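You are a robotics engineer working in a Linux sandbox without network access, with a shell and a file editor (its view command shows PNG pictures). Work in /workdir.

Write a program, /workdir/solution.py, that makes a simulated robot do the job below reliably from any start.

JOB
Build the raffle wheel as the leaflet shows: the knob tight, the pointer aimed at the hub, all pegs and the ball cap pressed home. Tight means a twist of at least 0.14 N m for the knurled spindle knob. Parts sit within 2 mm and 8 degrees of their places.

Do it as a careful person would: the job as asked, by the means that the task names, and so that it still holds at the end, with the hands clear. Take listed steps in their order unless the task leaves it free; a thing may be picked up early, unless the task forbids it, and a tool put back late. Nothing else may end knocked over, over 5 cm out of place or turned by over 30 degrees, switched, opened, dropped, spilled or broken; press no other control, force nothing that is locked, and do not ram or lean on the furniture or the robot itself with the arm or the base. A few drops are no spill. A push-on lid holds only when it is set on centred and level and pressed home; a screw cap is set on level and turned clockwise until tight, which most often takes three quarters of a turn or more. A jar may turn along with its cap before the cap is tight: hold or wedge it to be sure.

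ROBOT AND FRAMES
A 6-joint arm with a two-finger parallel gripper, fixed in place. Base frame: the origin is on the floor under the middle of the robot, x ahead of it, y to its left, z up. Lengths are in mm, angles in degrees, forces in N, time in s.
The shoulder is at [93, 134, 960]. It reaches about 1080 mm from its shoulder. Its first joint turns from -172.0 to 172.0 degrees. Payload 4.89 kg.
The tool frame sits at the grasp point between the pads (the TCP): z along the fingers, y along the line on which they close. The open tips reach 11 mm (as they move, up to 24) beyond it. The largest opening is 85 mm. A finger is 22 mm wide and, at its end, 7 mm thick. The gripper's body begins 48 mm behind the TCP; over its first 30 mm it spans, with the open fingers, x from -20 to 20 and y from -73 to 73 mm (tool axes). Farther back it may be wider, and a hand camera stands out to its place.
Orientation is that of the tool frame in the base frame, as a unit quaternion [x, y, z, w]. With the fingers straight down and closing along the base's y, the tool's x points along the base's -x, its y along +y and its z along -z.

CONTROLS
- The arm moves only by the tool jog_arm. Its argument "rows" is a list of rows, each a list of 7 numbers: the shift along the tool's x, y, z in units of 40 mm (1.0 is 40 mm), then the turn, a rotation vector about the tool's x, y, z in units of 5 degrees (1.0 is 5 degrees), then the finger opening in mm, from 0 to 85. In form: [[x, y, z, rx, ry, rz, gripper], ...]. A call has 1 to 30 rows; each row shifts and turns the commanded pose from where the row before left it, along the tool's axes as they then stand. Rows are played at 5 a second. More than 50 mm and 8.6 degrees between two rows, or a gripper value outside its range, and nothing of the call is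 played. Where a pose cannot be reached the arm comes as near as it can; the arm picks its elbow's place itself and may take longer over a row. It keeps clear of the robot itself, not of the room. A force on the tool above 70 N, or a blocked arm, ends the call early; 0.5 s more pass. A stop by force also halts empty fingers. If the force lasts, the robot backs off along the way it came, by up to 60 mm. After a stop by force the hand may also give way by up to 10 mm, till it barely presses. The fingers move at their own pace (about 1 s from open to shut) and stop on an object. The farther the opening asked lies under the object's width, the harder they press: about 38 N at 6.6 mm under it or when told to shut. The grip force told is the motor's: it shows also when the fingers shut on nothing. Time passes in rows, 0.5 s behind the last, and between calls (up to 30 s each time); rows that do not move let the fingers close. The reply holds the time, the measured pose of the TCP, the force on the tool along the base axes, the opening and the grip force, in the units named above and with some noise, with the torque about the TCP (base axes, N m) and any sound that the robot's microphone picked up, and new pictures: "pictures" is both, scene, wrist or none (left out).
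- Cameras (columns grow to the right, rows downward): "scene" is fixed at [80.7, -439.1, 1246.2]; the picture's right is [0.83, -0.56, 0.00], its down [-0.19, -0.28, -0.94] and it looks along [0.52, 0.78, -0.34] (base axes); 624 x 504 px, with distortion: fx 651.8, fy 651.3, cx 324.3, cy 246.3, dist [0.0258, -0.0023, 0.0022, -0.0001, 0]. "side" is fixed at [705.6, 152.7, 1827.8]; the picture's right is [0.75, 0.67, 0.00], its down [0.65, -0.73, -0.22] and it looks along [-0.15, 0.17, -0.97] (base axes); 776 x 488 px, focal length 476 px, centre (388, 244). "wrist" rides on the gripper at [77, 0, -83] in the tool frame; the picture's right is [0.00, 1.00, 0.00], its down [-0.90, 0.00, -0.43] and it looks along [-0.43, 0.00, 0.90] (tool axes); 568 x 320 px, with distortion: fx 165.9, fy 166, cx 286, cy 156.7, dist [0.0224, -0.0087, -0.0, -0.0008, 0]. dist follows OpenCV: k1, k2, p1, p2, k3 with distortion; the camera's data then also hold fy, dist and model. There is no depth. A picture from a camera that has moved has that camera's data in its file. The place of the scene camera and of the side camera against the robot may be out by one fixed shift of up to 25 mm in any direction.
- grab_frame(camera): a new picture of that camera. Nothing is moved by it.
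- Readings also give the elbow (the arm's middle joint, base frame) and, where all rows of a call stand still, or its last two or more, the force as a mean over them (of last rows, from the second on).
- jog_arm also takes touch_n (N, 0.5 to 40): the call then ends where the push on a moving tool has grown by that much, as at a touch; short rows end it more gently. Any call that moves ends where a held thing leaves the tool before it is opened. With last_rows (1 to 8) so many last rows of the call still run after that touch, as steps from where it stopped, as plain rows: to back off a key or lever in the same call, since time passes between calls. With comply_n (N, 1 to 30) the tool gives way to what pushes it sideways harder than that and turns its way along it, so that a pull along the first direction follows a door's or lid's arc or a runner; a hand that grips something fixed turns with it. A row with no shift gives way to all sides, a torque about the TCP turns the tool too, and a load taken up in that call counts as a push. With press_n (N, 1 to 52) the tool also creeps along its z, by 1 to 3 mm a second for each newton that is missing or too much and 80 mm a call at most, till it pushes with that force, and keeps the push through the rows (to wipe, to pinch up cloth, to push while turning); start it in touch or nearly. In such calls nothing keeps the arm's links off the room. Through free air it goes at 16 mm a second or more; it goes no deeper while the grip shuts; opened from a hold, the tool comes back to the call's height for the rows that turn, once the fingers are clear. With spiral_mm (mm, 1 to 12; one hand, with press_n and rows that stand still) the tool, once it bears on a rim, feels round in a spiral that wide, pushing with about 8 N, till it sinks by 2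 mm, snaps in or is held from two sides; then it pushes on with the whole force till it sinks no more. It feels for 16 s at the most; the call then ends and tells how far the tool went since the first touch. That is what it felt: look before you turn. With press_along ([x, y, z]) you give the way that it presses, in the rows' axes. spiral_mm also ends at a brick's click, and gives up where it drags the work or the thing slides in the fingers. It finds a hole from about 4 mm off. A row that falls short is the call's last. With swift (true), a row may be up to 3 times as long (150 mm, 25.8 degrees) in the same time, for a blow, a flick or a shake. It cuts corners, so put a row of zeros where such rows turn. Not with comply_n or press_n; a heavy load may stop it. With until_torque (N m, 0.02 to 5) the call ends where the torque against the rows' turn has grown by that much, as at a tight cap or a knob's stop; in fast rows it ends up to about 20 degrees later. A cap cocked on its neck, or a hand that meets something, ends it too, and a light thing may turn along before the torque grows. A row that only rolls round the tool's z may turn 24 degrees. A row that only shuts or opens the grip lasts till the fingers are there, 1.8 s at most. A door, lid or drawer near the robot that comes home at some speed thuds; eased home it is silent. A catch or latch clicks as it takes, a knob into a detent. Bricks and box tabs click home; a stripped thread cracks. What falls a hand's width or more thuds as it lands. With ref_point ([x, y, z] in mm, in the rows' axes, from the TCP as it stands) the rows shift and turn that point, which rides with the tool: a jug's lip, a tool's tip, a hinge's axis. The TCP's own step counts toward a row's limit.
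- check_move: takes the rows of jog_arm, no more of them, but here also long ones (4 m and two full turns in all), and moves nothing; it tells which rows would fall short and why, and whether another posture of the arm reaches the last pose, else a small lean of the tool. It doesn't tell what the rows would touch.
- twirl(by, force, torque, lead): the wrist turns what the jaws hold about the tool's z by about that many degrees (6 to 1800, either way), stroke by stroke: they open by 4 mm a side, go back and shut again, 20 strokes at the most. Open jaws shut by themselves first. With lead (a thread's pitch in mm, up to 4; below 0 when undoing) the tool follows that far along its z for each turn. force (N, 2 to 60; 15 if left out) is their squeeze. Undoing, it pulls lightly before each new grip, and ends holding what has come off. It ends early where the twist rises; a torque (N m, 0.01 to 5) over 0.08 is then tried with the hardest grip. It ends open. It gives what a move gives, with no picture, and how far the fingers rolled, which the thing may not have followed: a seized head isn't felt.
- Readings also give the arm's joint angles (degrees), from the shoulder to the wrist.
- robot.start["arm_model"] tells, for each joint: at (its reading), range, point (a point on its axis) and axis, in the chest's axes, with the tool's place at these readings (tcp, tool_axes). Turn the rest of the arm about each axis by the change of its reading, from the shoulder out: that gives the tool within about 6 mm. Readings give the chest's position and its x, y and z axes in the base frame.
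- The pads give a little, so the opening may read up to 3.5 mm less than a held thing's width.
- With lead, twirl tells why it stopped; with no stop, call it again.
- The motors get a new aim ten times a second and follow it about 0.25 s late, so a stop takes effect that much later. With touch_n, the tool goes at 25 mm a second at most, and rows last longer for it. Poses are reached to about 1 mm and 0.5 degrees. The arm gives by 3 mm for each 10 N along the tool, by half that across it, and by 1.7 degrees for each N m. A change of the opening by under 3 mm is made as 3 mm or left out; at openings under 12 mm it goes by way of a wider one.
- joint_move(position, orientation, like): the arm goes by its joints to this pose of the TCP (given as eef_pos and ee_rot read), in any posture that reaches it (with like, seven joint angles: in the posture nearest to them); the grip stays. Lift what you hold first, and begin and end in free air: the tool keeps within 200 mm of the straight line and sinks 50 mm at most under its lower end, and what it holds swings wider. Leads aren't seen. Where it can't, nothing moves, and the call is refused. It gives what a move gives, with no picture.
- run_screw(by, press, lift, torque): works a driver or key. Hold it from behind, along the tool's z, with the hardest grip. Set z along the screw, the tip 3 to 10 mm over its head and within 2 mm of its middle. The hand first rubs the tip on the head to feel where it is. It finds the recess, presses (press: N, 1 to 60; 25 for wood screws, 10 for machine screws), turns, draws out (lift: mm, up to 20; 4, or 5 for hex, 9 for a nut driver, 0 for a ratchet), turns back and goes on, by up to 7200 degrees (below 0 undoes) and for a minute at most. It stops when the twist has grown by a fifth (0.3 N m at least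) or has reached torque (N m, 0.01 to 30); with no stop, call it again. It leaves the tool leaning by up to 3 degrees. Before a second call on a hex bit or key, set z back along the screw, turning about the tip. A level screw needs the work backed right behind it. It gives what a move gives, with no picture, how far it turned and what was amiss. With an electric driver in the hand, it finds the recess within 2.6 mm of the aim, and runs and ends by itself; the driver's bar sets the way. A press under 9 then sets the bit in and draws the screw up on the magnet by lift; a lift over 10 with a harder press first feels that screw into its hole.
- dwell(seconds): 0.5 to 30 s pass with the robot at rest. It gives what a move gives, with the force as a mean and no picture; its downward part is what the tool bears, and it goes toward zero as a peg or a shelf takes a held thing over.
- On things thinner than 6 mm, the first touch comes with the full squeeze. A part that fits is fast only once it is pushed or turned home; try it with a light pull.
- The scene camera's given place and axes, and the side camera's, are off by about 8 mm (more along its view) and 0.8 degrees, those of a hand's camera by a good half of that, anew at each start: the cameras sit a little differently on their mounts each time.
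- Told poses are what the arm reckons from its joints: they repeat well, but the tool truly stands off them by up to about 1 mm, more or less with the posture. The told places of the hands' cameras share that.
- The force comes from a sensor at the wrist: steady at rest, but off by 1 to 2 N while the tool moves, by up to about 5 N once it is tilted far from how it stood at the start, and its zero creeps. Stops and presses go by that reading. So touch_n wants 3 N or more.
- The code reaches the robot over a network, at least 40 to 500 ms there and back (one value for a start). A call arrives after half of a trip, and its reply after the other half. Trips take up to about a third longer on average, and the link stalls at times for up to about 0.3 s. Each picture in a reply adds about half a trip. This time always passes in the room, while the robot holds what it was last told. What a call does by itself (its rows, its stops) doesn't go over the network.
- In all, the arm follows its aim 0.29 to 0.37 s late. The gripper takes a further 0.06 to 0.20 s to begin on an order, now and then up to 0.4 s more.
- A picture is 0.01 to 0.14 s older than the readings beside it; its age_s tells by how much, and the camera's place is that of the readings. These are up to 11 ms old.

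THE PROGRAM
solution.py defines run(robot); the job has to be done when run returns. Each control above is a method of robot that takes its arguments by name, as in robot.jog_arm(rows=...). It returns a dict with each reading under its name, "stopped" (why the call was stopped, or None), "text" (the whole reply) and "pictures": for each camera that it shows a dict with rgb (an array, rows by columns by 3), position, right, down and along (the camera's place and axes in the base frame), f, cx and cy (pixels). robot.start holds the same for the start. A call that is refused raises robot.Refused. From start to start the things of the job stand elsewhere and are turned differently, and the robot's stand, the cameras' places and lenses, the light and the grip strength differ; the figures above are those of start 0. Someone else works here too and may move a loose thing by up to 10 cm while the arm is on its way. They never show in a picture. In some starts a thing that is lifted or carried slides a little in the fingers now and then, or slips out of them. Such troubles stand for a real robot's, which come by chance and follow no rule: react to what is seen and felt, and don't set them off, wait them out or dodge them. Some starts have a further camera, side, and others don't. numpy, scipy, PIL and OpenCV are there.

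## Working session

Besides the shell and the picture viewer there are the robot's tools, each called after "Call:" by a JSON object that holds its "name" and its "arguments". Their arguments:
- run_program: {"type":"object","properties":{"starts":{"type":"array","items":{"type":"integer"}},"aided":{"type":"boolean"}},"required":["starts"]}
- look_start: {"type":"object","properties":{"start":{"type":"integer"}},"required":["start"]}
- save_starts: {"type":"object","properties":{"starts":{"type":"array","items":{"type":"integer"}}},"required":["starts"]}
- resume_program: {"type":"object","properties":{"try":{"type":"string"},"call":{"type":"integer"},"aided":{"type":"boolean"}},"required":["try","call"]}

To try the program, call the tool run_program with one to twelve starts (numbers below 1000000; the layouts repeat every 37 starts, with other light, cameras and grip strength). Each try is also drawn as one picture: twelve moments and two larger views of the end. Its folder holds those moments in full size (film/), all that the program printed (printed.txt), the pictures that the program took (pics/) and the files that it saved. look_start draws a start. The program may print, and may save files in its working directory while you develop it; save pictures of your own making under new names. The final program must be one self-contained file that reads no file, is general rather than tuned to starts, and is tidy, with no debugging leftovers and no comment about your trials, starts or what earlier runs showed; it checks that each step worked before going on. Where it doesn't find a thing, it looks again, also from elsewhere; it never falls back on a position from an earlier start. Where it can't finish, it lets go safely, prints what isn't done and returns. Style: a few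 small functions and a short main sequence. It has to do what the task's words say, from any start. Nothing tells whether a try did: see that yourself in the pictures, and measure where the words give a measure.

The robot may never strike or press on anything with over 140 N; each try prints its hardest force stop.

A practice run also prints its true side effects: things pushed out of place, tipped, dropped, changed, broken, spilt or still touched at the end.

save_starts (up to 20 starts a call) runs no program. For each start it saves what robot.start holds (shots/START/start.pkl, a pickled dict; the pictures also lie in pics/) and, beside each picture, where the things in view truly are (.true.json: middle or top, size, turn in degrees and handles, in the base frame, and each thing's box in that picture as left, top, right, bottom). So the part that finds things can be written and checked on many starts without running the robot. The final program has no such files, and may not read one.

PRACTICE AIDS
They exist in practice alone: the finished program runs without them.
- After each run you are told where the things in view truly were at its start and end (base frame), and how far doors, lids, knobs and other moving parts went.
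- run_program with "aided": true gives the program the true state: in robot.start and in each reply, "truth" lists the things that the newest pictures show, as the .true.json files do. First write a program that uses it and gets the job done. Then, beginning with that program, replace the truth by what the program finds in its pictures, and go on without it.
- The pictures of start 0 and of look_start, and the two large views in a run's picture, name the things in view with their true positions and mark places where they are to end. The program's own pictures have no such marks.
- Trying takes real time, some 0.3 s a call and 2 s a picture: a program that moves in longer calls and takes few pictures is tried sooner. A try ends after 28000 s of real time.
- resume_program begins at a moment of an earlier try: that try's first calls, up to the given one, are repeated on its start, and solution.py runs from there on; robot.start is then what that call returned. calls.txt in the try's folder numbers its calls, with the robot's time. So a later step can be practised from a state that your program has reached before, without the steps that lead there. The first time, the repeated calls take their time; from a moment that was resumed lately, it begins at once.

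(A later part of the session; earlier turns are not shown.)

View /tmp/a.png

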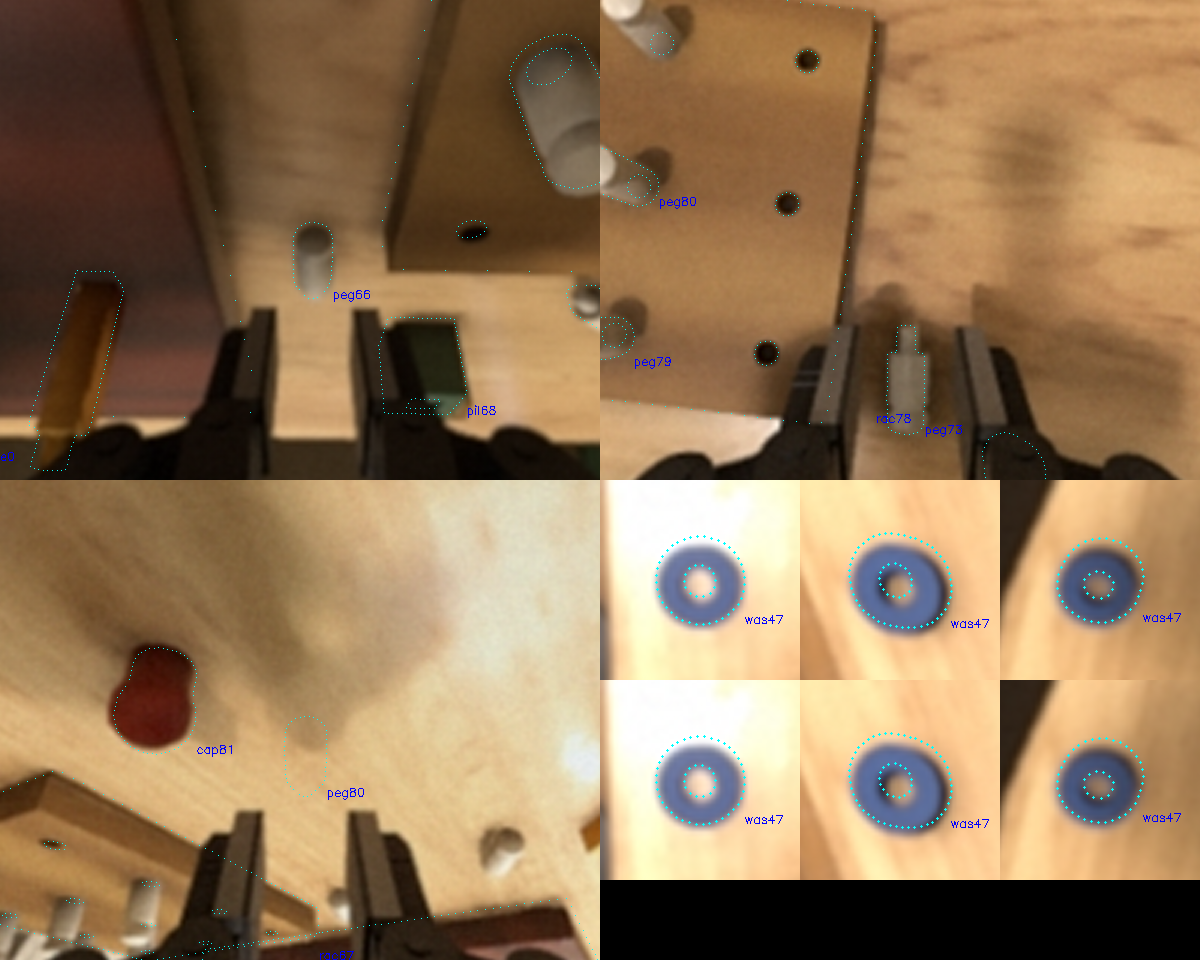

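```bash
cd /workdir; sed -n '/^def nearest_views/,/^def find_leaflet/p' src/e_spot.py | head -70
```

```text
def nearest_views(views, point):
    def distance(view):
        return norm(view.pose[:3, 3] - point) + 1000 * (1 - sample(view.clear, view.project(point + circle(15, 0))).mean())
    return sorted(views, key=distance)[:5]


def find(views, kind, height, ground, around, reach, most=3):
    """Things of a kind that rest at a height near a point, the surest first."""
    found = []
    for guesses in spot(views, ways_to_lie(kind, height), ground, around, reach, most):
        near = nearest_views(views, guesses[0].middle)
        thing = surest(fit(near, guess, (5, *NEAR)) for guess in guesses)
        if kind in LARGE or stands_out(near, thing) > 0.1:
            found.append(thing)
    return sorted(found, key=lambda thing: -thing.score)


def features(view):
    grey = cv2.normalize(np.log(view.rgb.mean(2) + 8), None, 0, 255, cv2.NORM_MINMAX).astype(np.uint8)
    keys, looks = cv2.SIFT_create(contrastThreshold=0.02).detectAndCompute(grey, view.clear.astype(np.uint8))
    return view.pose[:3, 3], view.rays([key.pt for key in keys] + [(0, 0)]), looks


def point_cloud(views):
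    """The places of features that show in two pictures."""
    points, marked = [np.zeros(3)], [found for found in map(features, views) if len(found[1]) > 5]
    for (eye, rays, looks), (other_eye, other_rays, other_looks) in combinations(marked, 2):
        for best, second in cv2.BFMatcher().knnMatch(looks, other_looks, 2):
            if best.distance < 0.85 * second.distance and norm(other_eye - eye) > 50:
                pair = np.column_stack([rays[best.queryIdx], -other_rays[best.trainIdx]])
                depths = np.linalg.lstsq(pair, other_eye - eye, rcond=None)[0]
                if norm(eye + pair @ depths - other_eye) < 5 and depths.min() > 60:
                    points.append(eye + depths[0] * pair[:, 0])
    return np.array(points)


def find_leaflet(views, table):
```

```bash
cd /workdir && for n in 106 107 108 109 110 112 113 114 115 116 117; do echo -n "$n: "; grep " cal " runs/015_start$n/dbg.txt | sed 's/.*\] \(7[0-9.]*\) .*/\1/' | tr '\n' ' '; awk '/touched/{printf "%.1f ", $4+$5} /slide /{s=$5} /try.*True/{if(s!="")printf "[%.1f] ", s; s=""}' runs/015_start$n/dbg.txt; echo; done
```

```text
106: 751.54 -1.3 [-0.3] [0.6] -1.3 [-0.0] [8.7] -0.9 -0.3 -0.8 -0.8 
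107: 749.53 -0.4 [-0.0] [0.9] -0.4 [0.1] [9.1] -0.1 -0.3 -0.2 -0.2 
108: 749.55 -0.3 [0.1] [1.7] -0.6 [0.6] [8.6] -0.2 -0.1 -0.1 
109: 749.59 -1.4 [-0.7] [1.0] -0.9 [-0.5] [8.4] -0.9 
110: 749.81 -0.8 [0.1] [1.7] -0.6 [-0.1] [8.4] -0.5 -0.5 -0.7 -0.4 -0.6 -0.5 
112: 750.08 0.3 [0.6] [1.0] -0.2 [0.8] [8.5] 0.2 0.3 0.5 0.1 0.4 
113: 749.76 -0.1 [-0.3] [1.6] -0.1 [0.3] [8.3] 0.3 0.4 0.2 0.4 0.2 0.2 0.1 0.1 
114: 751.03 -0.9 -0.7 [0.1] [0.6] -0.5 [0.6] [8.5] -0.7 -0.6 -0.7 -0.5 
115: 750.32 -0.2 [0.3] [0.5] -0.2 [0.6] [8.3] 0.1 -0.1 -0.1 -0.2 -0.3 
116: 750.57 -1.1 [0.4] [1.0] 
117: 749.66 -1.1 [0.2] [-0.0] [1.5] [8.4] -1.2 -1.0 -1.1 -1.0 -0.1 
```

```bash
cd /workdir && wc -l src/*.py dev/*.py
```

```text
    89 src/a_geo.py
    78 src/b_kit.py
   118 src/c_arm.py
   146 src/d_view.py
   145 src/e_spot.py
   145 src/f_bench.py
   169 src/g_survey.py
    94 src/h_plan.py
   296 src/i_handle.py
    30 src/j_main.py
    13 dev/collect.py
    16 dev/cramped.py
    13 dev/dry.py
    36 dev/dryjob.py
    89 dev/dv.py
    20 dev/e1.py
    38 dev/e2.py
    14 dev/e3.py
     5 dev/ed.py
     6 dev/ld.py
    91 dev/lib0.py
    14 dev/mont.py
    15 dev/pegs.py
    41 dev/rec.py
    14 dev/replay.py
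  1314 dev/sol.py
    12 dev/summ.py
    20 dev/t_cal.py
    26 dev/t_cal2.py
    13 dev/t_cal3.py
    44 dev/t_geo.py
    29 dev/t_geo2.py
     7 dev/t_ik.py
    60 dev/vis0.py
    32 dev/x0.py
    11 dev/x1.py
    21 dev/xres.py
  3324 total
```

```bash
cd /workdir && cat src/a_geo.py src/b_kit.py src/c_arm.py
```

```text
"""Builds the raffle wheel: collar, wheel, washer, knob, twelve pegs, pillar, pointer and ball cap.

Things are found by their colour and measured by fitting their outlines to the hand camera's pictures.
Lengths are in mm, angles in degrees and forces in N; a pose is a 4 x 4 matrix in the base frame.
"""
from copy import copy, deepcopy
from dataclasses import dataclass, replace
from functools import cache
from itertools import combinations, product

import cv2
import numpy as np
from numpy.linalg import inv, norm
from scipy.optimize import least_squares
from scipy.spatial.transform import Rotation


class Setback(Exception):
    """An attempt did not work; the step may be tried again."""


# ---------------------------------------------------------------- geometry

UP = np.array([0.0, 0.0, 1.0])


def pose(place=(0, 0, 0), turn=(0, 0, 0)):
    """The pose at a place, turned by a rotation vector."""
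    result = np.eye(4)
    result[:3, :3] = cv2.Rodrigues(np.radians(np.array(turn, float)))[0]
    result[:3, 3] = place
    return result


def level(place=(0, 0, 0), yaw=0):
    return pose(place, UP * yaw)


def hand_pose(place, yaw, lean):
    """Fingers down, then leaning towards the heading yaw; a lean below zero raises the camera."""
    return level(place, yaw) @ pose(turn=(0, 180 - lean, 0))


def raised(frame, height):
    return pose(UP * height) @ frame


def carry(frame, points):
    return np.asarray(points) @ frame[:3, :3].T + frame[:3, 3]


def unit(vector):
    return vector / (norm(vector, axis=-1, keepdims=True) + 1e-9)


def heading(vector):
    return np.degrees(np.arctan2(vector[1], vector[0]))


def wrap(angle, period=360):
    return (angle + period / 2) % period - period / 2


def turn_between(first, second):
    return Rotation.from_matrix(first[:3, :3].T @ second[:3, :3]).as_rotvec(degrees=True)


def apart(first, second):
    """The level distance between two poses."""
    return norm(first[:2, 3] - second[:2, 3])


def circle(radius, z, x=0, y=0):
    angle = np.linspace(0, 2 * np.pi, 21 + int(radius))
    return np.column_stack([x + radius * np.cos(angle), y + radius * np.sin(angle), z + 0 * angle])


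def square(half_x, half_y, z, x=0):
    return np.array([[x + i * half_x, j * half_y, z] for i, j in ((1, 1), (-1, 1), (-1, -1), (1, -1), (1, 1))], float)


def lathe(*profile):
    return np.vstack([circle(radius, z) for radius, z in profile])


def block(half_x, half_y, bottom, top, x=0):
    return np.vstack([square(half_x, half_y, bottom, x), square(half_x, half_y, top, x)])


# ---------------------------------------------------------------- the kit

# A thing's frame lies at its foot, on its bore, with z up as it is built in. The base's x runs from spindle to post.
BASE_TOP, DISC_TOP, POST_X, SHANK = 20.4, 11.5, 150, 9
WHEEL_HOLES = np.array([carry(level(yaw=15 + 30 * k), (98, 0, DISC_TOP)) for k in range(12)])
RACK_HOLES = np.array([(x, y, 15) for x in (-69, -23, 23, 69) for y in (-46, 0, 46)], float)
ORDER = ["collar", "wheel", "washer", "knob"] + 12 * ["peg"] + ["pillar", "pointer", "cap"]
SEATS = {"collar": (0, 0, 20.4), "wheel": (0, 0, 30.4), "washer": (0, 0, 62.4), "knob": (0, 0, 68),
         "pillar": (POST_X, 0, 20.4), "pointer": (POST_X, 0, 50.4), "cap": (POST_X, 0, 60.4)}
SAG = {"peg": 4, "cap": 0}  # the parts that snap in, and how far their seat gives way under the push
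SYMMETRY = {"pointer": 360, "pillar": 90, "wheel": 30}  # the other parts are round
GRIPS = {  # how high on its axis a part is held, how far below that the fingers reach, its width, and the best lean
    "collar": (7, 6, 32, 0), "wheel": (24, 10, 40, 0), "washer": (4, 3, 30, 0), "knob": (11.5, 7, 30, 0),
    "peg": (28, 14, 12, -35), "pillar": (21, 12, 26, -5), "pointer": (7, 6, 26, 0), "cap": (14, 8, 18, -20),
}

SOLIDS = {  # convex pieces
    "base": [block(155, 125, 0, BASE_TOP, 25), lathe((5, 20), (5, 67)), lathe((4, 67), (4, 79), (3, 80)),
             block(4.8, 4.8, 20, 60, POST_X), lathe((3.6, 60), (3.6, 68)) + (POST_X, 0, 0)],
    "rack": [block(88, 65, 0, 15)],
    "collar": [lathe((16, 0), (16, 10))],
    "wheel": [lathe((110, 0), (110, DISC_TOP)), lathe((20, DISC_TOP), (20, 32))],
    "washer": [lathe((15, 0), (15, 5))],
    "knob": [lathe((9, 0), (9, 6.5)), lathe((15, 6.5), (15, 16.5), (8, 19.2), (1, 20))],
    "peg": [lathe((2.2, 0), (3, 1), (3, SHANK)), lathe((6, SHANK), (6, 24), (5.6, 31.5), (4.3, 33))],
    "pillar": [block(13, 13, 0, 30)],
    "pointer": [block(13, 13, 0, 10), np.vstack([block(0, 9.5, 0, 10, -13), block(0, 3.5, 0, 10, -36)]),
                block(11.5, 1.2, 0, 10, -47.5)],
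    "cap": [lathe((7.5, 0), (7.5, 9)), lathe(*[(9 * np.cos(a), 14 + 9 * np.sin(a)) for a in np.linspace(-0.6, 1.5, 9)])],
    "fingers": [np.array([(i * x, side * y, z) for i in (1, -1) for y in (43.3, 49.4)  # wide open, in the tool frame
                          for x, z in ((9.3, 11), (11.4, 0), (11.4, -26))]) for side in (1, -1)],
    "spindle": [lathe((5, 66.5), (4.5, 68)), lathe((3.5, 68), (3.5, 80))],  # its bright top only
    "post": [block(4.8, 4.8, 59, 59.5, POST_X), lathe((3.6, 59.5), (3.6, 69)) + (POST_X, 0, 0)],
}
MARKS = {  # lines on upper faces
    "base": [],
    "rack": [circle(3.6, z, x, y) for x, y, z in RACK_HOLES],
    "collar": [circle(6, 10)],
    "wheel": [circle(2.75, z, x, y) for x, y, z in WHEEL_HOLES]
             + [hole * [(0.35, 0.35, 1), (0.94, 0.94, 1)] for hole in WHEEL_HOLES],
    "washer": [circle(5.4, 5)],
    "pillar": [square(5.5, 5.5, 30)],
    "pointer": [square(5.5, 5.5, 10)],
    "spindle": [circle(3.3, 80)],
    "post": [circle(3.5, 69, POST_X)],
}


@dataclass(eq=False)
class Thing:
    kind: str
    pose: np.ndarray
    score: float = 0.0
    on: object = None  # the Thing that it is fitted to

    @property
    def solids(self):
        sunk = self.kind == "peg" and self.on is not None
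        return [carry(self.pose, solid) for solid in SOLIDS[self.kind][sunk:]]

    @property
    def lying(self):
        return abs(self.pose[2, 2]) < 0.7

    @property
    def built_in(self):
        return self.on is not None and self.on.kind != "rack"

    @property
    def foot(self):
        return np.vstack(self.solids)[:, 2].min()

    @property
    def middle(self):
        points = np.vstack(SOLIDS[self.kind])
        return carry(self.pose, (points.min(0) + points.max(0)) / 2)


# ---------------------------------------------------------------- the arm

SHOULDER = np.array([60.0, 0.0, 960.0])  # on the first joint's axis
UPPER_ARM, FOREARM, SIDESTEP, WRIST, HAND = 425.0, 392.0, 134.0, 100.0, 242.1
JOINT_RANGE = np.array([[-166, -10, 10, -60, 20, -167], [166, 108, 160, 268, 160, 167]])
PAD = 11  # half a finger's width


def forward(joints):
    q1, q2, q3, q4, q5, q6 = np.radians(joints)
    out, side = np.array([np.cos(q1), np.sin(q1), 0]), np.array([-np.sin(q1), np.cos(q1), 0])
    upper, fore, link = (np.sin(a) * out + np.cos(a) * UP for a in (q2, q2 + q3, q2 + q3 - q4 + np.pi / 2))
    z = np.sin(q5) * np.cross(side, link) + np.cos(q5) * side
    x = np.sin(q6) * np.cross(link, z) - np.cos(q6) * link
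    place = SHOULDER + UPPER_ARM * upper + FOREARM * fore + SIDESTEP * side + WRIST * link + HAND * z
    return np.vstack([np.column_stack([x, np.cross(z, x), z, place]), (0, 0, 0, 1)])


def postures(tools):
    """For an array of tool poses: the joint angles (nan where out of reach) and points along wrist and forearm."""
    x, z = tools[:, :3, 0], tools[:, :3, 2]
    wrist = tools[:, :3, 3] - HAND * z - SHOULDER
    with np.errstate(invalid="ignore"):
        q1 = np.arctan2(wrist[:, 1], wrist[:, 0]) - np.arcsin(SIDESTEP / norm(wrist[:, :2], axis=1))
        out = np.column_stack([np.cos(q1), np.sin(q1), 0 * q1])
        side = np.cross(UP, out)
        pitch = np.arctan2(-(z * out).sum(1), -z[:, 2])
        link = np.cos(pitch)[:, None] * out - np.sin(pitch)[:, None] * UP
        end = wrist - WRIST * link - SIDESTEP * side
        q3 = np.arccos(((end ** 2).sum(1) - UPPER_ARM ** 2 - FOREARM ** 2) / (2 * UPPER_ARM * FOREARM))
    q2 = np.arctan2((end * out).sum(1), end[:, 2]) - np.arctan2(FOREARM * np.sin(q3), UPPER_ARM + FOREARM * np.cos(q3))
    q6 = np.arctan2((x * np.cross(link, z)).sum(1), -(x * link).sum(1))
    joints = np.degrees(np.column_stack([q1, q2, q3, q2 + q3 - pitch, np.arccos((z * side).sum(1)), q6]))
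    within = ((joints > JOINT_RANGE[0]) & (joints < JOINT_RANGE[1])).all(1) & ((wrist * out).sum(1) > 120)
    joints[~within] = np.nan
    elbow = UPPER_ARM * (np.sin(q2)[:, None] * out + np.cos(q2)[:, None] * UP)
    links = [wrist + 60 * z, wrist - 20 * z, wrist - WRIST * link, end + 60 * side, end, 0.7 * end + 0.3 * elbow]
    return joints, np.nan_to_num(np.stack(links, 1)) + SHOULDER


def fingertip(opening):
    """How far the fingers reach beyond the grasp point."""
    return np.interp(opening, (14, 30, 45, 60, 85), (24.5, 24.0, 22.2, 18.8, 11.3))


def hand_boxes(opening):
    """Fingers, body and camera as (x, y, z) ranges in the tool frame."""
    gap, tip = opening / 2, fingertip(opening)
    finger = [((-PAD, PAD), (gap, gap + 7.5), (tip - 38, tip)), ((-14, 14), (gap + 2, gap + 15), (tip - 45, tip - 19)),
              ((-20, 20), (gap + 2, gap + 30), (tip - 62, tip - 42)), ((-20, 20), (4 + gap / 2, 62 + gap / 4), (-78, tip - 62))]
    mirrored = [(x, (-y[1], -y[0]), z) for x, y, z in finger]
    body = [((-40, 40), (-42, 42), (-150, -72)), ((-60, -35), (-30, 30), (-120, -70)), ((40, 101), (-19, 19), (-113, -75))]
    return finger + mirrored + body


def trued(joints, errors):
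    """The small motion that takes a told pose to the real one, given the zero errors of four joints."""
    return forward(joints + np.r_[0, errors[6:], 0]) @ inv(forward(joints))


class Arm:
    def __init__(self, robot):
        self.robot, self.reply = robot, robot.start
        self.mount = inv(self.told) @ View(robot.start["pictures"]["wrist"]).pose  # the camera in the tool frame
        self.errors = np.zeros(10)  # of the camera's mount (shift, turn) and of four joints' zeros
        self.opening, self.heard = 85.0, ""
        self.held = None  # a Thing, with its pose in the tool frame
        self.held_width, self.taken_from = 0.0, None

    @property
    def joints(self):
        return np.delete(self.reply["joint angles"], 2)

    @property
    def told(self):
        return pose(self.reply["eef_pos"], Rotation.from_quat(self.reply["ee_rot"]).as_rotvec(degrees=True))

    @property
    def pose(self):
        return trued(self.joints, self.errors) @ self.told

    def play(self, steps, **options):
        """Plays steps (shift and turn in the tool's axes); tells whether they all ran."""
        rows = [[*(np.asarray(step) / (40, 40, 40, 5, 5, 5)).tolist(), float(self.opening)] for step in steps]
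        for first in range(0, len(rows), 30):
            self.reply = self.robot.jog_arm(rows=rows[first:first + 30], **options)
            self.heard += str(self.reply.get("heard", ""))
            if self.reply["stopped"] or "out of reach" in self.reply["text"]:
                return False
        return True

    def follow(self, path, stride=45.0, **options):
        steps, here = [], self.pose
        for goal in path:
            count = int(max(norm(goal[:3, 3] - here[:3, 3]) / stride, norm(turn_between(here, goal)) / 8.4)) + 1
            shift, turn = (goal[:3, 3] - here[:3, 3]) / count, turn_between(here, goal) / count
            for _ in range(count):
                steps.append(np.r_[shift @ here[:3, :3], turn])
                here = here @ pose(steps[-1][:3], turn)
        return self.play(steps, **options)

    def shift(self, *legs, **options):
        return self.follow([pose(total) @ self.pose for total in np.cumsum(legs, axis=0)], **options)

    def glide(self, *goals, **options):
        """Takes the load's foot or the fingertips through poses without turning, as the wrist sticks on a slight turn."""
        tip = self.held.pose[:3, 3] if self.held else UP * fingertip(self.opening)
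        return self.follow([pose(carry(goal, tip) - carry(self.pose, tip)) @ self.pose for goal in goals], **options)

    def fingers(self, opening):
        self.opening = opening
        self.play([np.zeros(6)])

    def look(self):
        picture = self.robot.grab_frame(camera="wrist")["pictures"]["wrist"]
        return View(picture, self)
```

```bash
cd /workdir && cat src/d_view.py src/e_spot.py
```

```text
# ---------------------------------------------------------------- pictures

EDGE_COLOURS = np.array([[0.25, 0.25, 0.25], [1, -1, 0], [0.5, 0.5, -1]], np.float32)  # hue counts more than shade
NEAR, FAR = (3, 2, 1.5, 1), (7, 4, 2.5, 1.5, 1)  # within how many pixels the rounds of a fit look for edges
FIXED = 0.01
RESTING = (20, 20, FIXED, FIXED, FIXED, 20)  # how far a fit may shift a thing along x, y and z, and turn it about them
ROCKING = (20, 20, 0.5, 0.3, 0.3, 20)
SLIDING = (2, 2, FIXED, FIXED, FIXED, FIXED)


class View:
    """One picture with its camera; in the hand camera's, the fingers are masked."""

    def __init__(self, picture, arm=None):
        self.rgb = picture["rgb"].astype(np.float32)
        self.lens = np.array([[picture["f"], 0, picture["cx"]], [0, picture.get("fy", picture["f"]), picture["cy"]], [0, 0, 1]])
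        self.dist = np.array(picture.get("dist", np.zeros(5)), float)
        axes = Rotation.from_matrix(np.column_stack([picture[axis] for axis in ("right", "down", "along")]))
        self.pose = pose(picture["position"], axes.as_rotvec(degrees=True))
        self.clear = np.pad(np.ones(np.subtract(self.rgb.shape[:2], 8), np.float32), 4)
        if arm:
            self.joints, self.told = arm.joints, arm.told @ arm.mount
            self.correct(arm.errors)
            for box in hand_boxes(arm.reply["width"])[:8] + [((-23, 23), (-40, 40), (-60, -48))]:
                self.hide(carry(arm.pose, list(product(*box))))

    def correct(self, errors):
        self.pose = trued(self.joints, errors) @ self.told @ pose(errors[:3], errors[3:6])
        return self

    def hide(self, solid):
        hull = cv2.convexHull(self.project(solid).round().astype(np.int32))
        cv2.polylines(cv2.fillConvexPoly(self.clear, hull, 0), [hull], True, 0, 3)

    def project(self, points):
        local = (points - self.pose[:3, 3]) @ self.pose[:3, :3]
        x, y = (local[..., i] / np.maximum(local[..., 2], 1) for i in (0, 1))
        k1, k2, p1, p2, k3 = self.dist
        r2 = np.minimum(x * x + y * y, 4.5)
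        gain = 1 + r2 * (k1 + r2 * (k2 + r2 * k3)) + 2 * np.clip(p1 * y + p2 * x, -0.1, 0.1)
        return np.stack([x * gain + p2 * r2, y * gain + p1 * r2], -1) * self.lens.diagonal()[:2] + self.lens[:2, 2]

    def rays(self, pixels):
        flat = cv2.undistortPoints(np.array(pixels, float).reshape(-1, 1, 2), self.lens, self.dist)[:, 0]
        return unit(np.column_stack([flat, np.ones(len(flat))]) @ self.pose[:3, :3].T)

    def from_above(self, grid):
        """The colours at a grid of points, and where they are in view."""
        pixels = self.project(grid)
        return sample(self.rgb, pixels), sample(self.clear, pixels) > 0.9


def sample(image, pixels):
    where = np.array(pixels, np.float32, ndmin=3).clip(-9, 9999)
    return cv2.remap(image, where, None, cv2.INTER_CUBIC).reshape(pixels.shape[:-1] + image.shape[2:])


def level_grid(middle, reach, cell):
    steps = np.arange(-reach, reach + cell / 2, cell)
    return np.stack(np.meshgrid(steps, steps, [0.0]), -1)[:, :, 0] + middle


def outline(view, thing):
    """Points on a thing's silhouette and marks that it does not hide itself, with their normals in the picture."""
    solids = thing.solids
    rims = [solid[cv2.convexHull(view.project(solid).astype(np.float32), returnPoints=False)[:, 0]] for solid in solids]
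    lines = [np.vstack([rim, rim[:1]]) for rim in rims]
    if unit(view.pose[:3, 3] - thing.pose[:3, 3]) @ thing.pose[:3, 2] > 0.1:
        lines += [carry(thing.pose, mark) for mark in MARKS.get(thing.kind, ())]
    points, normals, owners = [], [], []
    for owner, line in enumerate(lines):
        legs = np.diff(view.project(line).clip(-2000, 2000), axis=0)
        run = np.r_[0, np.cumsum(norm(legs, axis=1) + 1e-6)]
        count = int(np.clip(run[-1] / 1.5, 6, 150))
        leg, part = np.divmod(np.interp((np.arange(count) + 0.5) * run[-1] / count, run, np.arange(len(run))), 1)
        leg = leg.astype(int)
        points.append(line[leg] + part[:, None] * (line[leg + 1] - line[leg]))
        normals.append(unit(legs[leg, ::-1] * (1, -1)))
        owners.append(np.full(count, owner))
    points, normals, owners = np.vstack(points), np.vstack(normals), np.concatenate(owners)
    pixels, shown = view.project(points), np.ones(len(points), bool)
    for owner, line in enumerate(lines[:len(solids)]):
        corners = view.project(line)
        outward = unit(np.diff(corners, axis=0)[:, ::-1] * (1, -1))
        covered = (pixels @ outward.T - (corners[1:] * outward).sum(1)).max(1) < 0.3
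        if owner or thing.kind not in MARKS:  # what rises from a marked first piece shows against it
            shown &= ~covered | (owners == owner) | (owners >= len(solids)) & (thing.kind in ("spindle", "post"))
    return points[shown], normals[shown]


def find_edges(view, pixels, normals, reach, flatten):
    """How far along each normal the strongest colour edge lies, and whether there is one."""
    along = np.arange(-reach - 0.75, reach + 0.8, 0.25)
    colours = sample(view.rgb, pixels[:, None] + normals[:, None] * along[:, None])
    colours = colours @ EDGE_COLOURS.T * (150 / (np.abs(colours).mean(2, keepdims=True) + 8)) ** flatten
    slope, along = norm(colours[:, 4:] - colours[:, :-4], axis=2), along[3:-3]
    before, here, after = slope[:, :-2], slope[:, 1:-1], slope[:, 2:]
    peaks = here * (here >= before) * (here > after) * (1 - 0.4 * (along / reach) ** 2)
    best = np.arange(len(peaks)), peaks.argmax(1)
    fine = 0.125 * (before - after)[best] / np.minimum((before - 2 * here + after)[best], -1e-6)
    return along[best[1]] + fine.clip(-0.2, 0.2), peaks[best] > 5


def match(view, thing, reach):
    """Outline points with an edge near them, their normals, those edges' pixels, and the count of points in view."""
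    points, normals = outline(view, thing)
    pixels = view.project(points)
    seen = sample(view.clear, pixels) > 0.9
    offset, found = find_edges(view, pixels, normals, reach, 0.75 if thing.kind == "peg" else 0.3)
    use = seen & found
    return points[use], normals[use], (pixels + normals * offset[:, None])[use], seen


def misfit(view, matched, motion=np.eye(4)):
    points, normals, edges, _ = matched
    return ((view.project(carry(motion, points)) - edges) * normals).sum(1)


def about(middle, change):
    """The motion by a shift and a turn (six numbers) about a point."""
    return pose(middle + change[:3], change[3:]) @ pose(-middle)


def surest(things):
    return max(things, key=lambda thing: thing.score, default=None)


def fit(views, thing, reaches=NEAR, freedom=RESTING):
    """The thing moved onto the edges in the pictures; its score is the share of its outline that lies on them."""
    thing, total = replace(thing), np.zeros(6)
    stiffness = np.diag(1 / np.square(freedom))
    for reach in reaches:
        matches = [(view, match(view, thing, reach)) for view in views]
        middle, change = thing.solids[-1].mean(0), np.zeros(6)
        gaps = [np.concatenate([misfit(*pair, about(middle, probe)) for pair in matches]) for probe in np.eye(7, 6) * 0.1]
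        slopes = (np.array(gaps[:6]) - gaps[6]) / 0.1
        for scale in (reach, reach / 2, reach / 4):
            weighted = slopes / (1 + ((gaps[6] + change @ slopes) / scale) ** 2)
            change = -np.linalg.solve(weighted @ slopes.T + stiffness, weighted @ gaps[6] + stiffness @ total)
        thing.pose, total = about(middle, change) @ thing.pose, total + change
    matches = [(view, match(view, thing, 2.2)) for view in views]
    seen = np.concatenate([matched[3] for _, matched in matches])
    on_edge = sum(np.clip(1.5 - 1.25 * np.abs(misfit(*pair)), 0, 1).sum() for pair in matches)
    return replace(thing, score=on_edge / max(seen.sum(), min(0.7 * len(seen) / len(views), 60)))


# ---------------------------------------------------------------- finding things

TINTS = {  # weights of log(red / green), log(green / blue) and log(green) that set each kind off against the table
    "wheel": (1, 0, 0), "base": (0.5, -0.5, -0.3), "rack": (0, 1, -0.3),
    "collar": (-0.5, 1, 0), "knob": (-0.5, 1, 0), "pointer": (-0.5, 1, 0),
    "washer": (-0.3, -0.5, 0), "pillar": (-1, 0, 0), "cap": (0.5, 0, 0), "peg": (-1.5, -1.5, 0),
}
LARGE = ("base", "wheel", "rack")
LEAFLET_TOP = 270


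def shades(rgb):
    return np.log(np.maximum(rgb, 0) + 8) @ np.float32([[1, 0, 0], [-1, 1, 1], [0, -1, 0]])


def stencils(thing, cell):
    """Masks from above, about the thing's middle, of where its tint should be and where not."""
    middle, border = thing.middle, 4
    size = int(np.abs(np.vstack(thing.solids) - middle)[:, :2].max() / cell) + border + 2
    inside = np.zeros((2 * size + 1, 2 * size + 1), np.float32)
    for solid in thing.solids:
        cv2.fillConvexPoly(inside, cv2.convexHull(((solid - middle)[:, :2] / cell + size).round().astype(np.int32)), 1)
    ring = cv2.dilate(inside, cv2.getStructuringElement(cv2.MORPH_ELLIPSE, (2 * border + 1,) * 2)) - inside
    local = np.moveaxis(carry(inv(thing.pose), level_grid(middle, size * cell, cell)), 2, 0)
    if thing.kind == "wheel":  # red sectors against green ones
        wave = np.cos(np.radians(3 * heading(local)))
        return inside * (wave > 0.8), inside * (wave < -0.8)
    bare = norm(local[:2], axis=0) > 115 if thing.kind == "base" else 1  # the wheel may be on it
    return cv2.erode(inside, None) * bare, ring


def tint_map(views, kind, grid):
    """The tint that most pictures agree on at each point of a grid, and where enough of them show it."""
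    tints = np.sort([np.where(seen, shades(rgb) @ np.float32(TINTS[kind]), np.inf)
                     for rgb, seen in (view.from_above(grid) for view in views)], axis=0)
    count = np.isfinite(tints).sum(0)
    seen = count >= (2 if len(views) > 3 else 1)
    return np.where(seen, np.take_along_axis(tints, (count[None] - 1) // 2, 0)[0], 0), seen


def spot(views, rests, ground, around, reach, most):
    """For each patch of a kind's tint near a point, a few guesses at how the thing rests there."""
    kind, foot = rests[0].kind, rests[0].foot
    cell = 5 if kind in LARGE else 2
    grid = level_grid((*around[:2], min(rests[0].middle[2], foot + 14)), reach, cell)
    tint, seen = tint_map(views, kind, grid)
    tint = cv2.medianBlur(tint, 5) if kind in LARGE else tint
    free = np.abs(ground.height(grid, 0) - foot) < 3
    seen &= free | (kind not in LARGE)
    layers, contrasts = np.dstack([seen, seen * tint, seen * tint ** 2]), []
    for rest in rests:
        sums = [cv2.filter2D(layers, -1, mask / mask.sum(), borderType=0) for mask in stencils(rest, cell)]
        share, mean, power = np.moveaxis(sums, 3, 0)
        mean, power = mean / np.maximum(share, 0.05), power / np.maximum(share, 0.05)
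        contrasts.append((mean[0] - mean[1]) / np.sqrt(np.abs(power - mean ** 2).sum(0) + 0.02) * share.min(0))
    contrasts = np.array(contrasts) * free * (norm(grid - SHOULDER, axis=2) < 1130)
    groups = np.array_split(range(len(rests)), min(len(rests), 3))
    for _ in range(most):
        best = contrasts.max(0)
        if best.max() < (1 if kind in ("base", "wheel") else 0.6):
            return
        near = norm(grid - grid[best == best.max()][0], axis=2) < 4 * cell ** 2
        guesses = []
        for group in groups:
            local = contrasts[:, near][group]
            which, where = np.unravel_index(local.argmax(), local.shape)
            rest = rests[group[which]]
            guesses.append(Thing(kind, pose((grid[near][where] - rest.middle) * (1, 1, 0)) @ rest.pose))
        contrasts[:, near] = 0
        yield guesses


def stands_out(views, thing):
    """By how much the thing has more of its tint than what lies round it."""
    gains = []
    for view in views:
        rim = cv2.convexHull(view.project(max(thing.solids, key=lambda solid: np.ptp(solid, axis=0).prod())).astype(np.float32))[:, 0]
        inner, outer = (rim.mean(0) + share * (rim - rim.mean(0)) for share in (0.7, 1.4))
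        if sample(view.clear, inner).mean() > 0.8:
            gains.append(np.median(shades(sample(view.rgb, inner)), 0) - np.median(shades(sample(view.rgb, outer)), 0))
    return np.median(gains, 0) @ TINTS[thing.kind] if gains else 0


def ways_to_lie(kind, height):
    yaws = {"wheel": range(0, 120, 15), "base": range(0, 360, 8), "rack": range(0, 180, 10), "pillar": range(0, 90, 15),
            "pointer": range(0, 360, 15), "peg": range(0, 360, 15)}.get(kind, [0])
    rest = pose((16.5, 0, 6), (0, -90, 0)) if kind == "peg" else pose()
    return [Thing(kind, level(UP * height, yaw) @ rest) for yaw in yaws]


def nearest_views(views, point):
    def distance(view):
        return norm(view.pose[:3, 3] - point) + 1000 * (1 - sample(view.clear, view.project(point + circle(15, 0))).mean())
    return sorted(views, key=distance)[:5]


def find(views, kind, height, ground, around, reach, most=3):
    """Things of a kind that rest at a height near a point, the surest first."""
    found = []
    for guesses in spot(views, ways_to_lie(kind, height), ground, around, reach, most):
        near = nearest_views(views, guesses[0].middle)
        thing = surest(fit(near, guess, (5, *NEAR)) for guess in guesses)
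        if kind in LARGE or stands_out(near, thing) > 0.1:
            found.append(thing)
    return sorted(found, key=lambda thing: -thing.score)


def features(view):
    grey = cv2.normalize(np.log(view.rgb.mean(2) + 8), None, 0, 255, cv2.NORM_MINMAX).astype(np.uint8)
    keys, looks = cv2.SIFT_create(contrastThreshold=0.02).detectAndCompute(grey, view.clear.astype(np.uint8))
    return view.pose[:3, 3], view.rays([key.pt for key in keys] + [(0, 0)]), looks


def point_cloud(views):
    """The places of features that show in two pictures."""
    points, marked = [np.zeros(3)], [found for found in map(features, views) if len(found[1]) > 5]
    for (eye, rays, looks), (other_eye, other_rays, other_looks) in combinations(marked, 2):
        for best, second in cv2.BFMatcher().knnMatch(looks, other_looks, 2):
            if best.distance < 0.85 * second.distance and norm(other_eye - eye) > 50:
                pair = np.column_stack([rays[best.queryIdx], -other_rays[best.trainIdx]])
                depths = np.linalg.lstsq(pair, other_eye - eye, rcond=None)[0]
                if norm(eye + pair @ depths - other_eye) < 5 and depths.min() > 60:
                    points.append(eye + depths[0] * pair[:, 0])
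    return np.array(points)


def find_leaflet(views, table):
    """The leaflet on its stand as a flight of steps; it is the slanting plane with the most features."""
    slant, width, planes = np.tan(np.radians(30)), 435, []
    points = point_cloud(views) - UP * table
    points = points[(points[:, 2] > 30) & (points[:, 2] < LEAFLET_TOP)]
    for yaw in range(360):
        x, y, z = carry(level(yaw=-yaw), points).T
        counts, bounds = np.histogram(x - slant * z, np.arange(300, 1400, 4))
        foot = bounds[np.convolve(counts, np.ones(3), "same").argmax()] + 2
        planes.append((y[np.abs(x - slant * z - foot) < 6], foot, yaw))
    across, foot, yaw = max(planes, key=lambda plane: len(plane[0]))
    if len(across) < 40:
        raise Setback("the leaflet was not found")
    left, right = np.percentile(across, (2, 98))
    frame = level(UP * table, yaw) @ pose((foot, (left + right) / 2, 0))
    half = width - min(right - left, width) / 2
    return [carry(frame, block(100 - slant * z / 2, half, 0, z + 10, 100 + slant * z / 2)) for z in range(0, LEAFLET_TOP, 10)]
```

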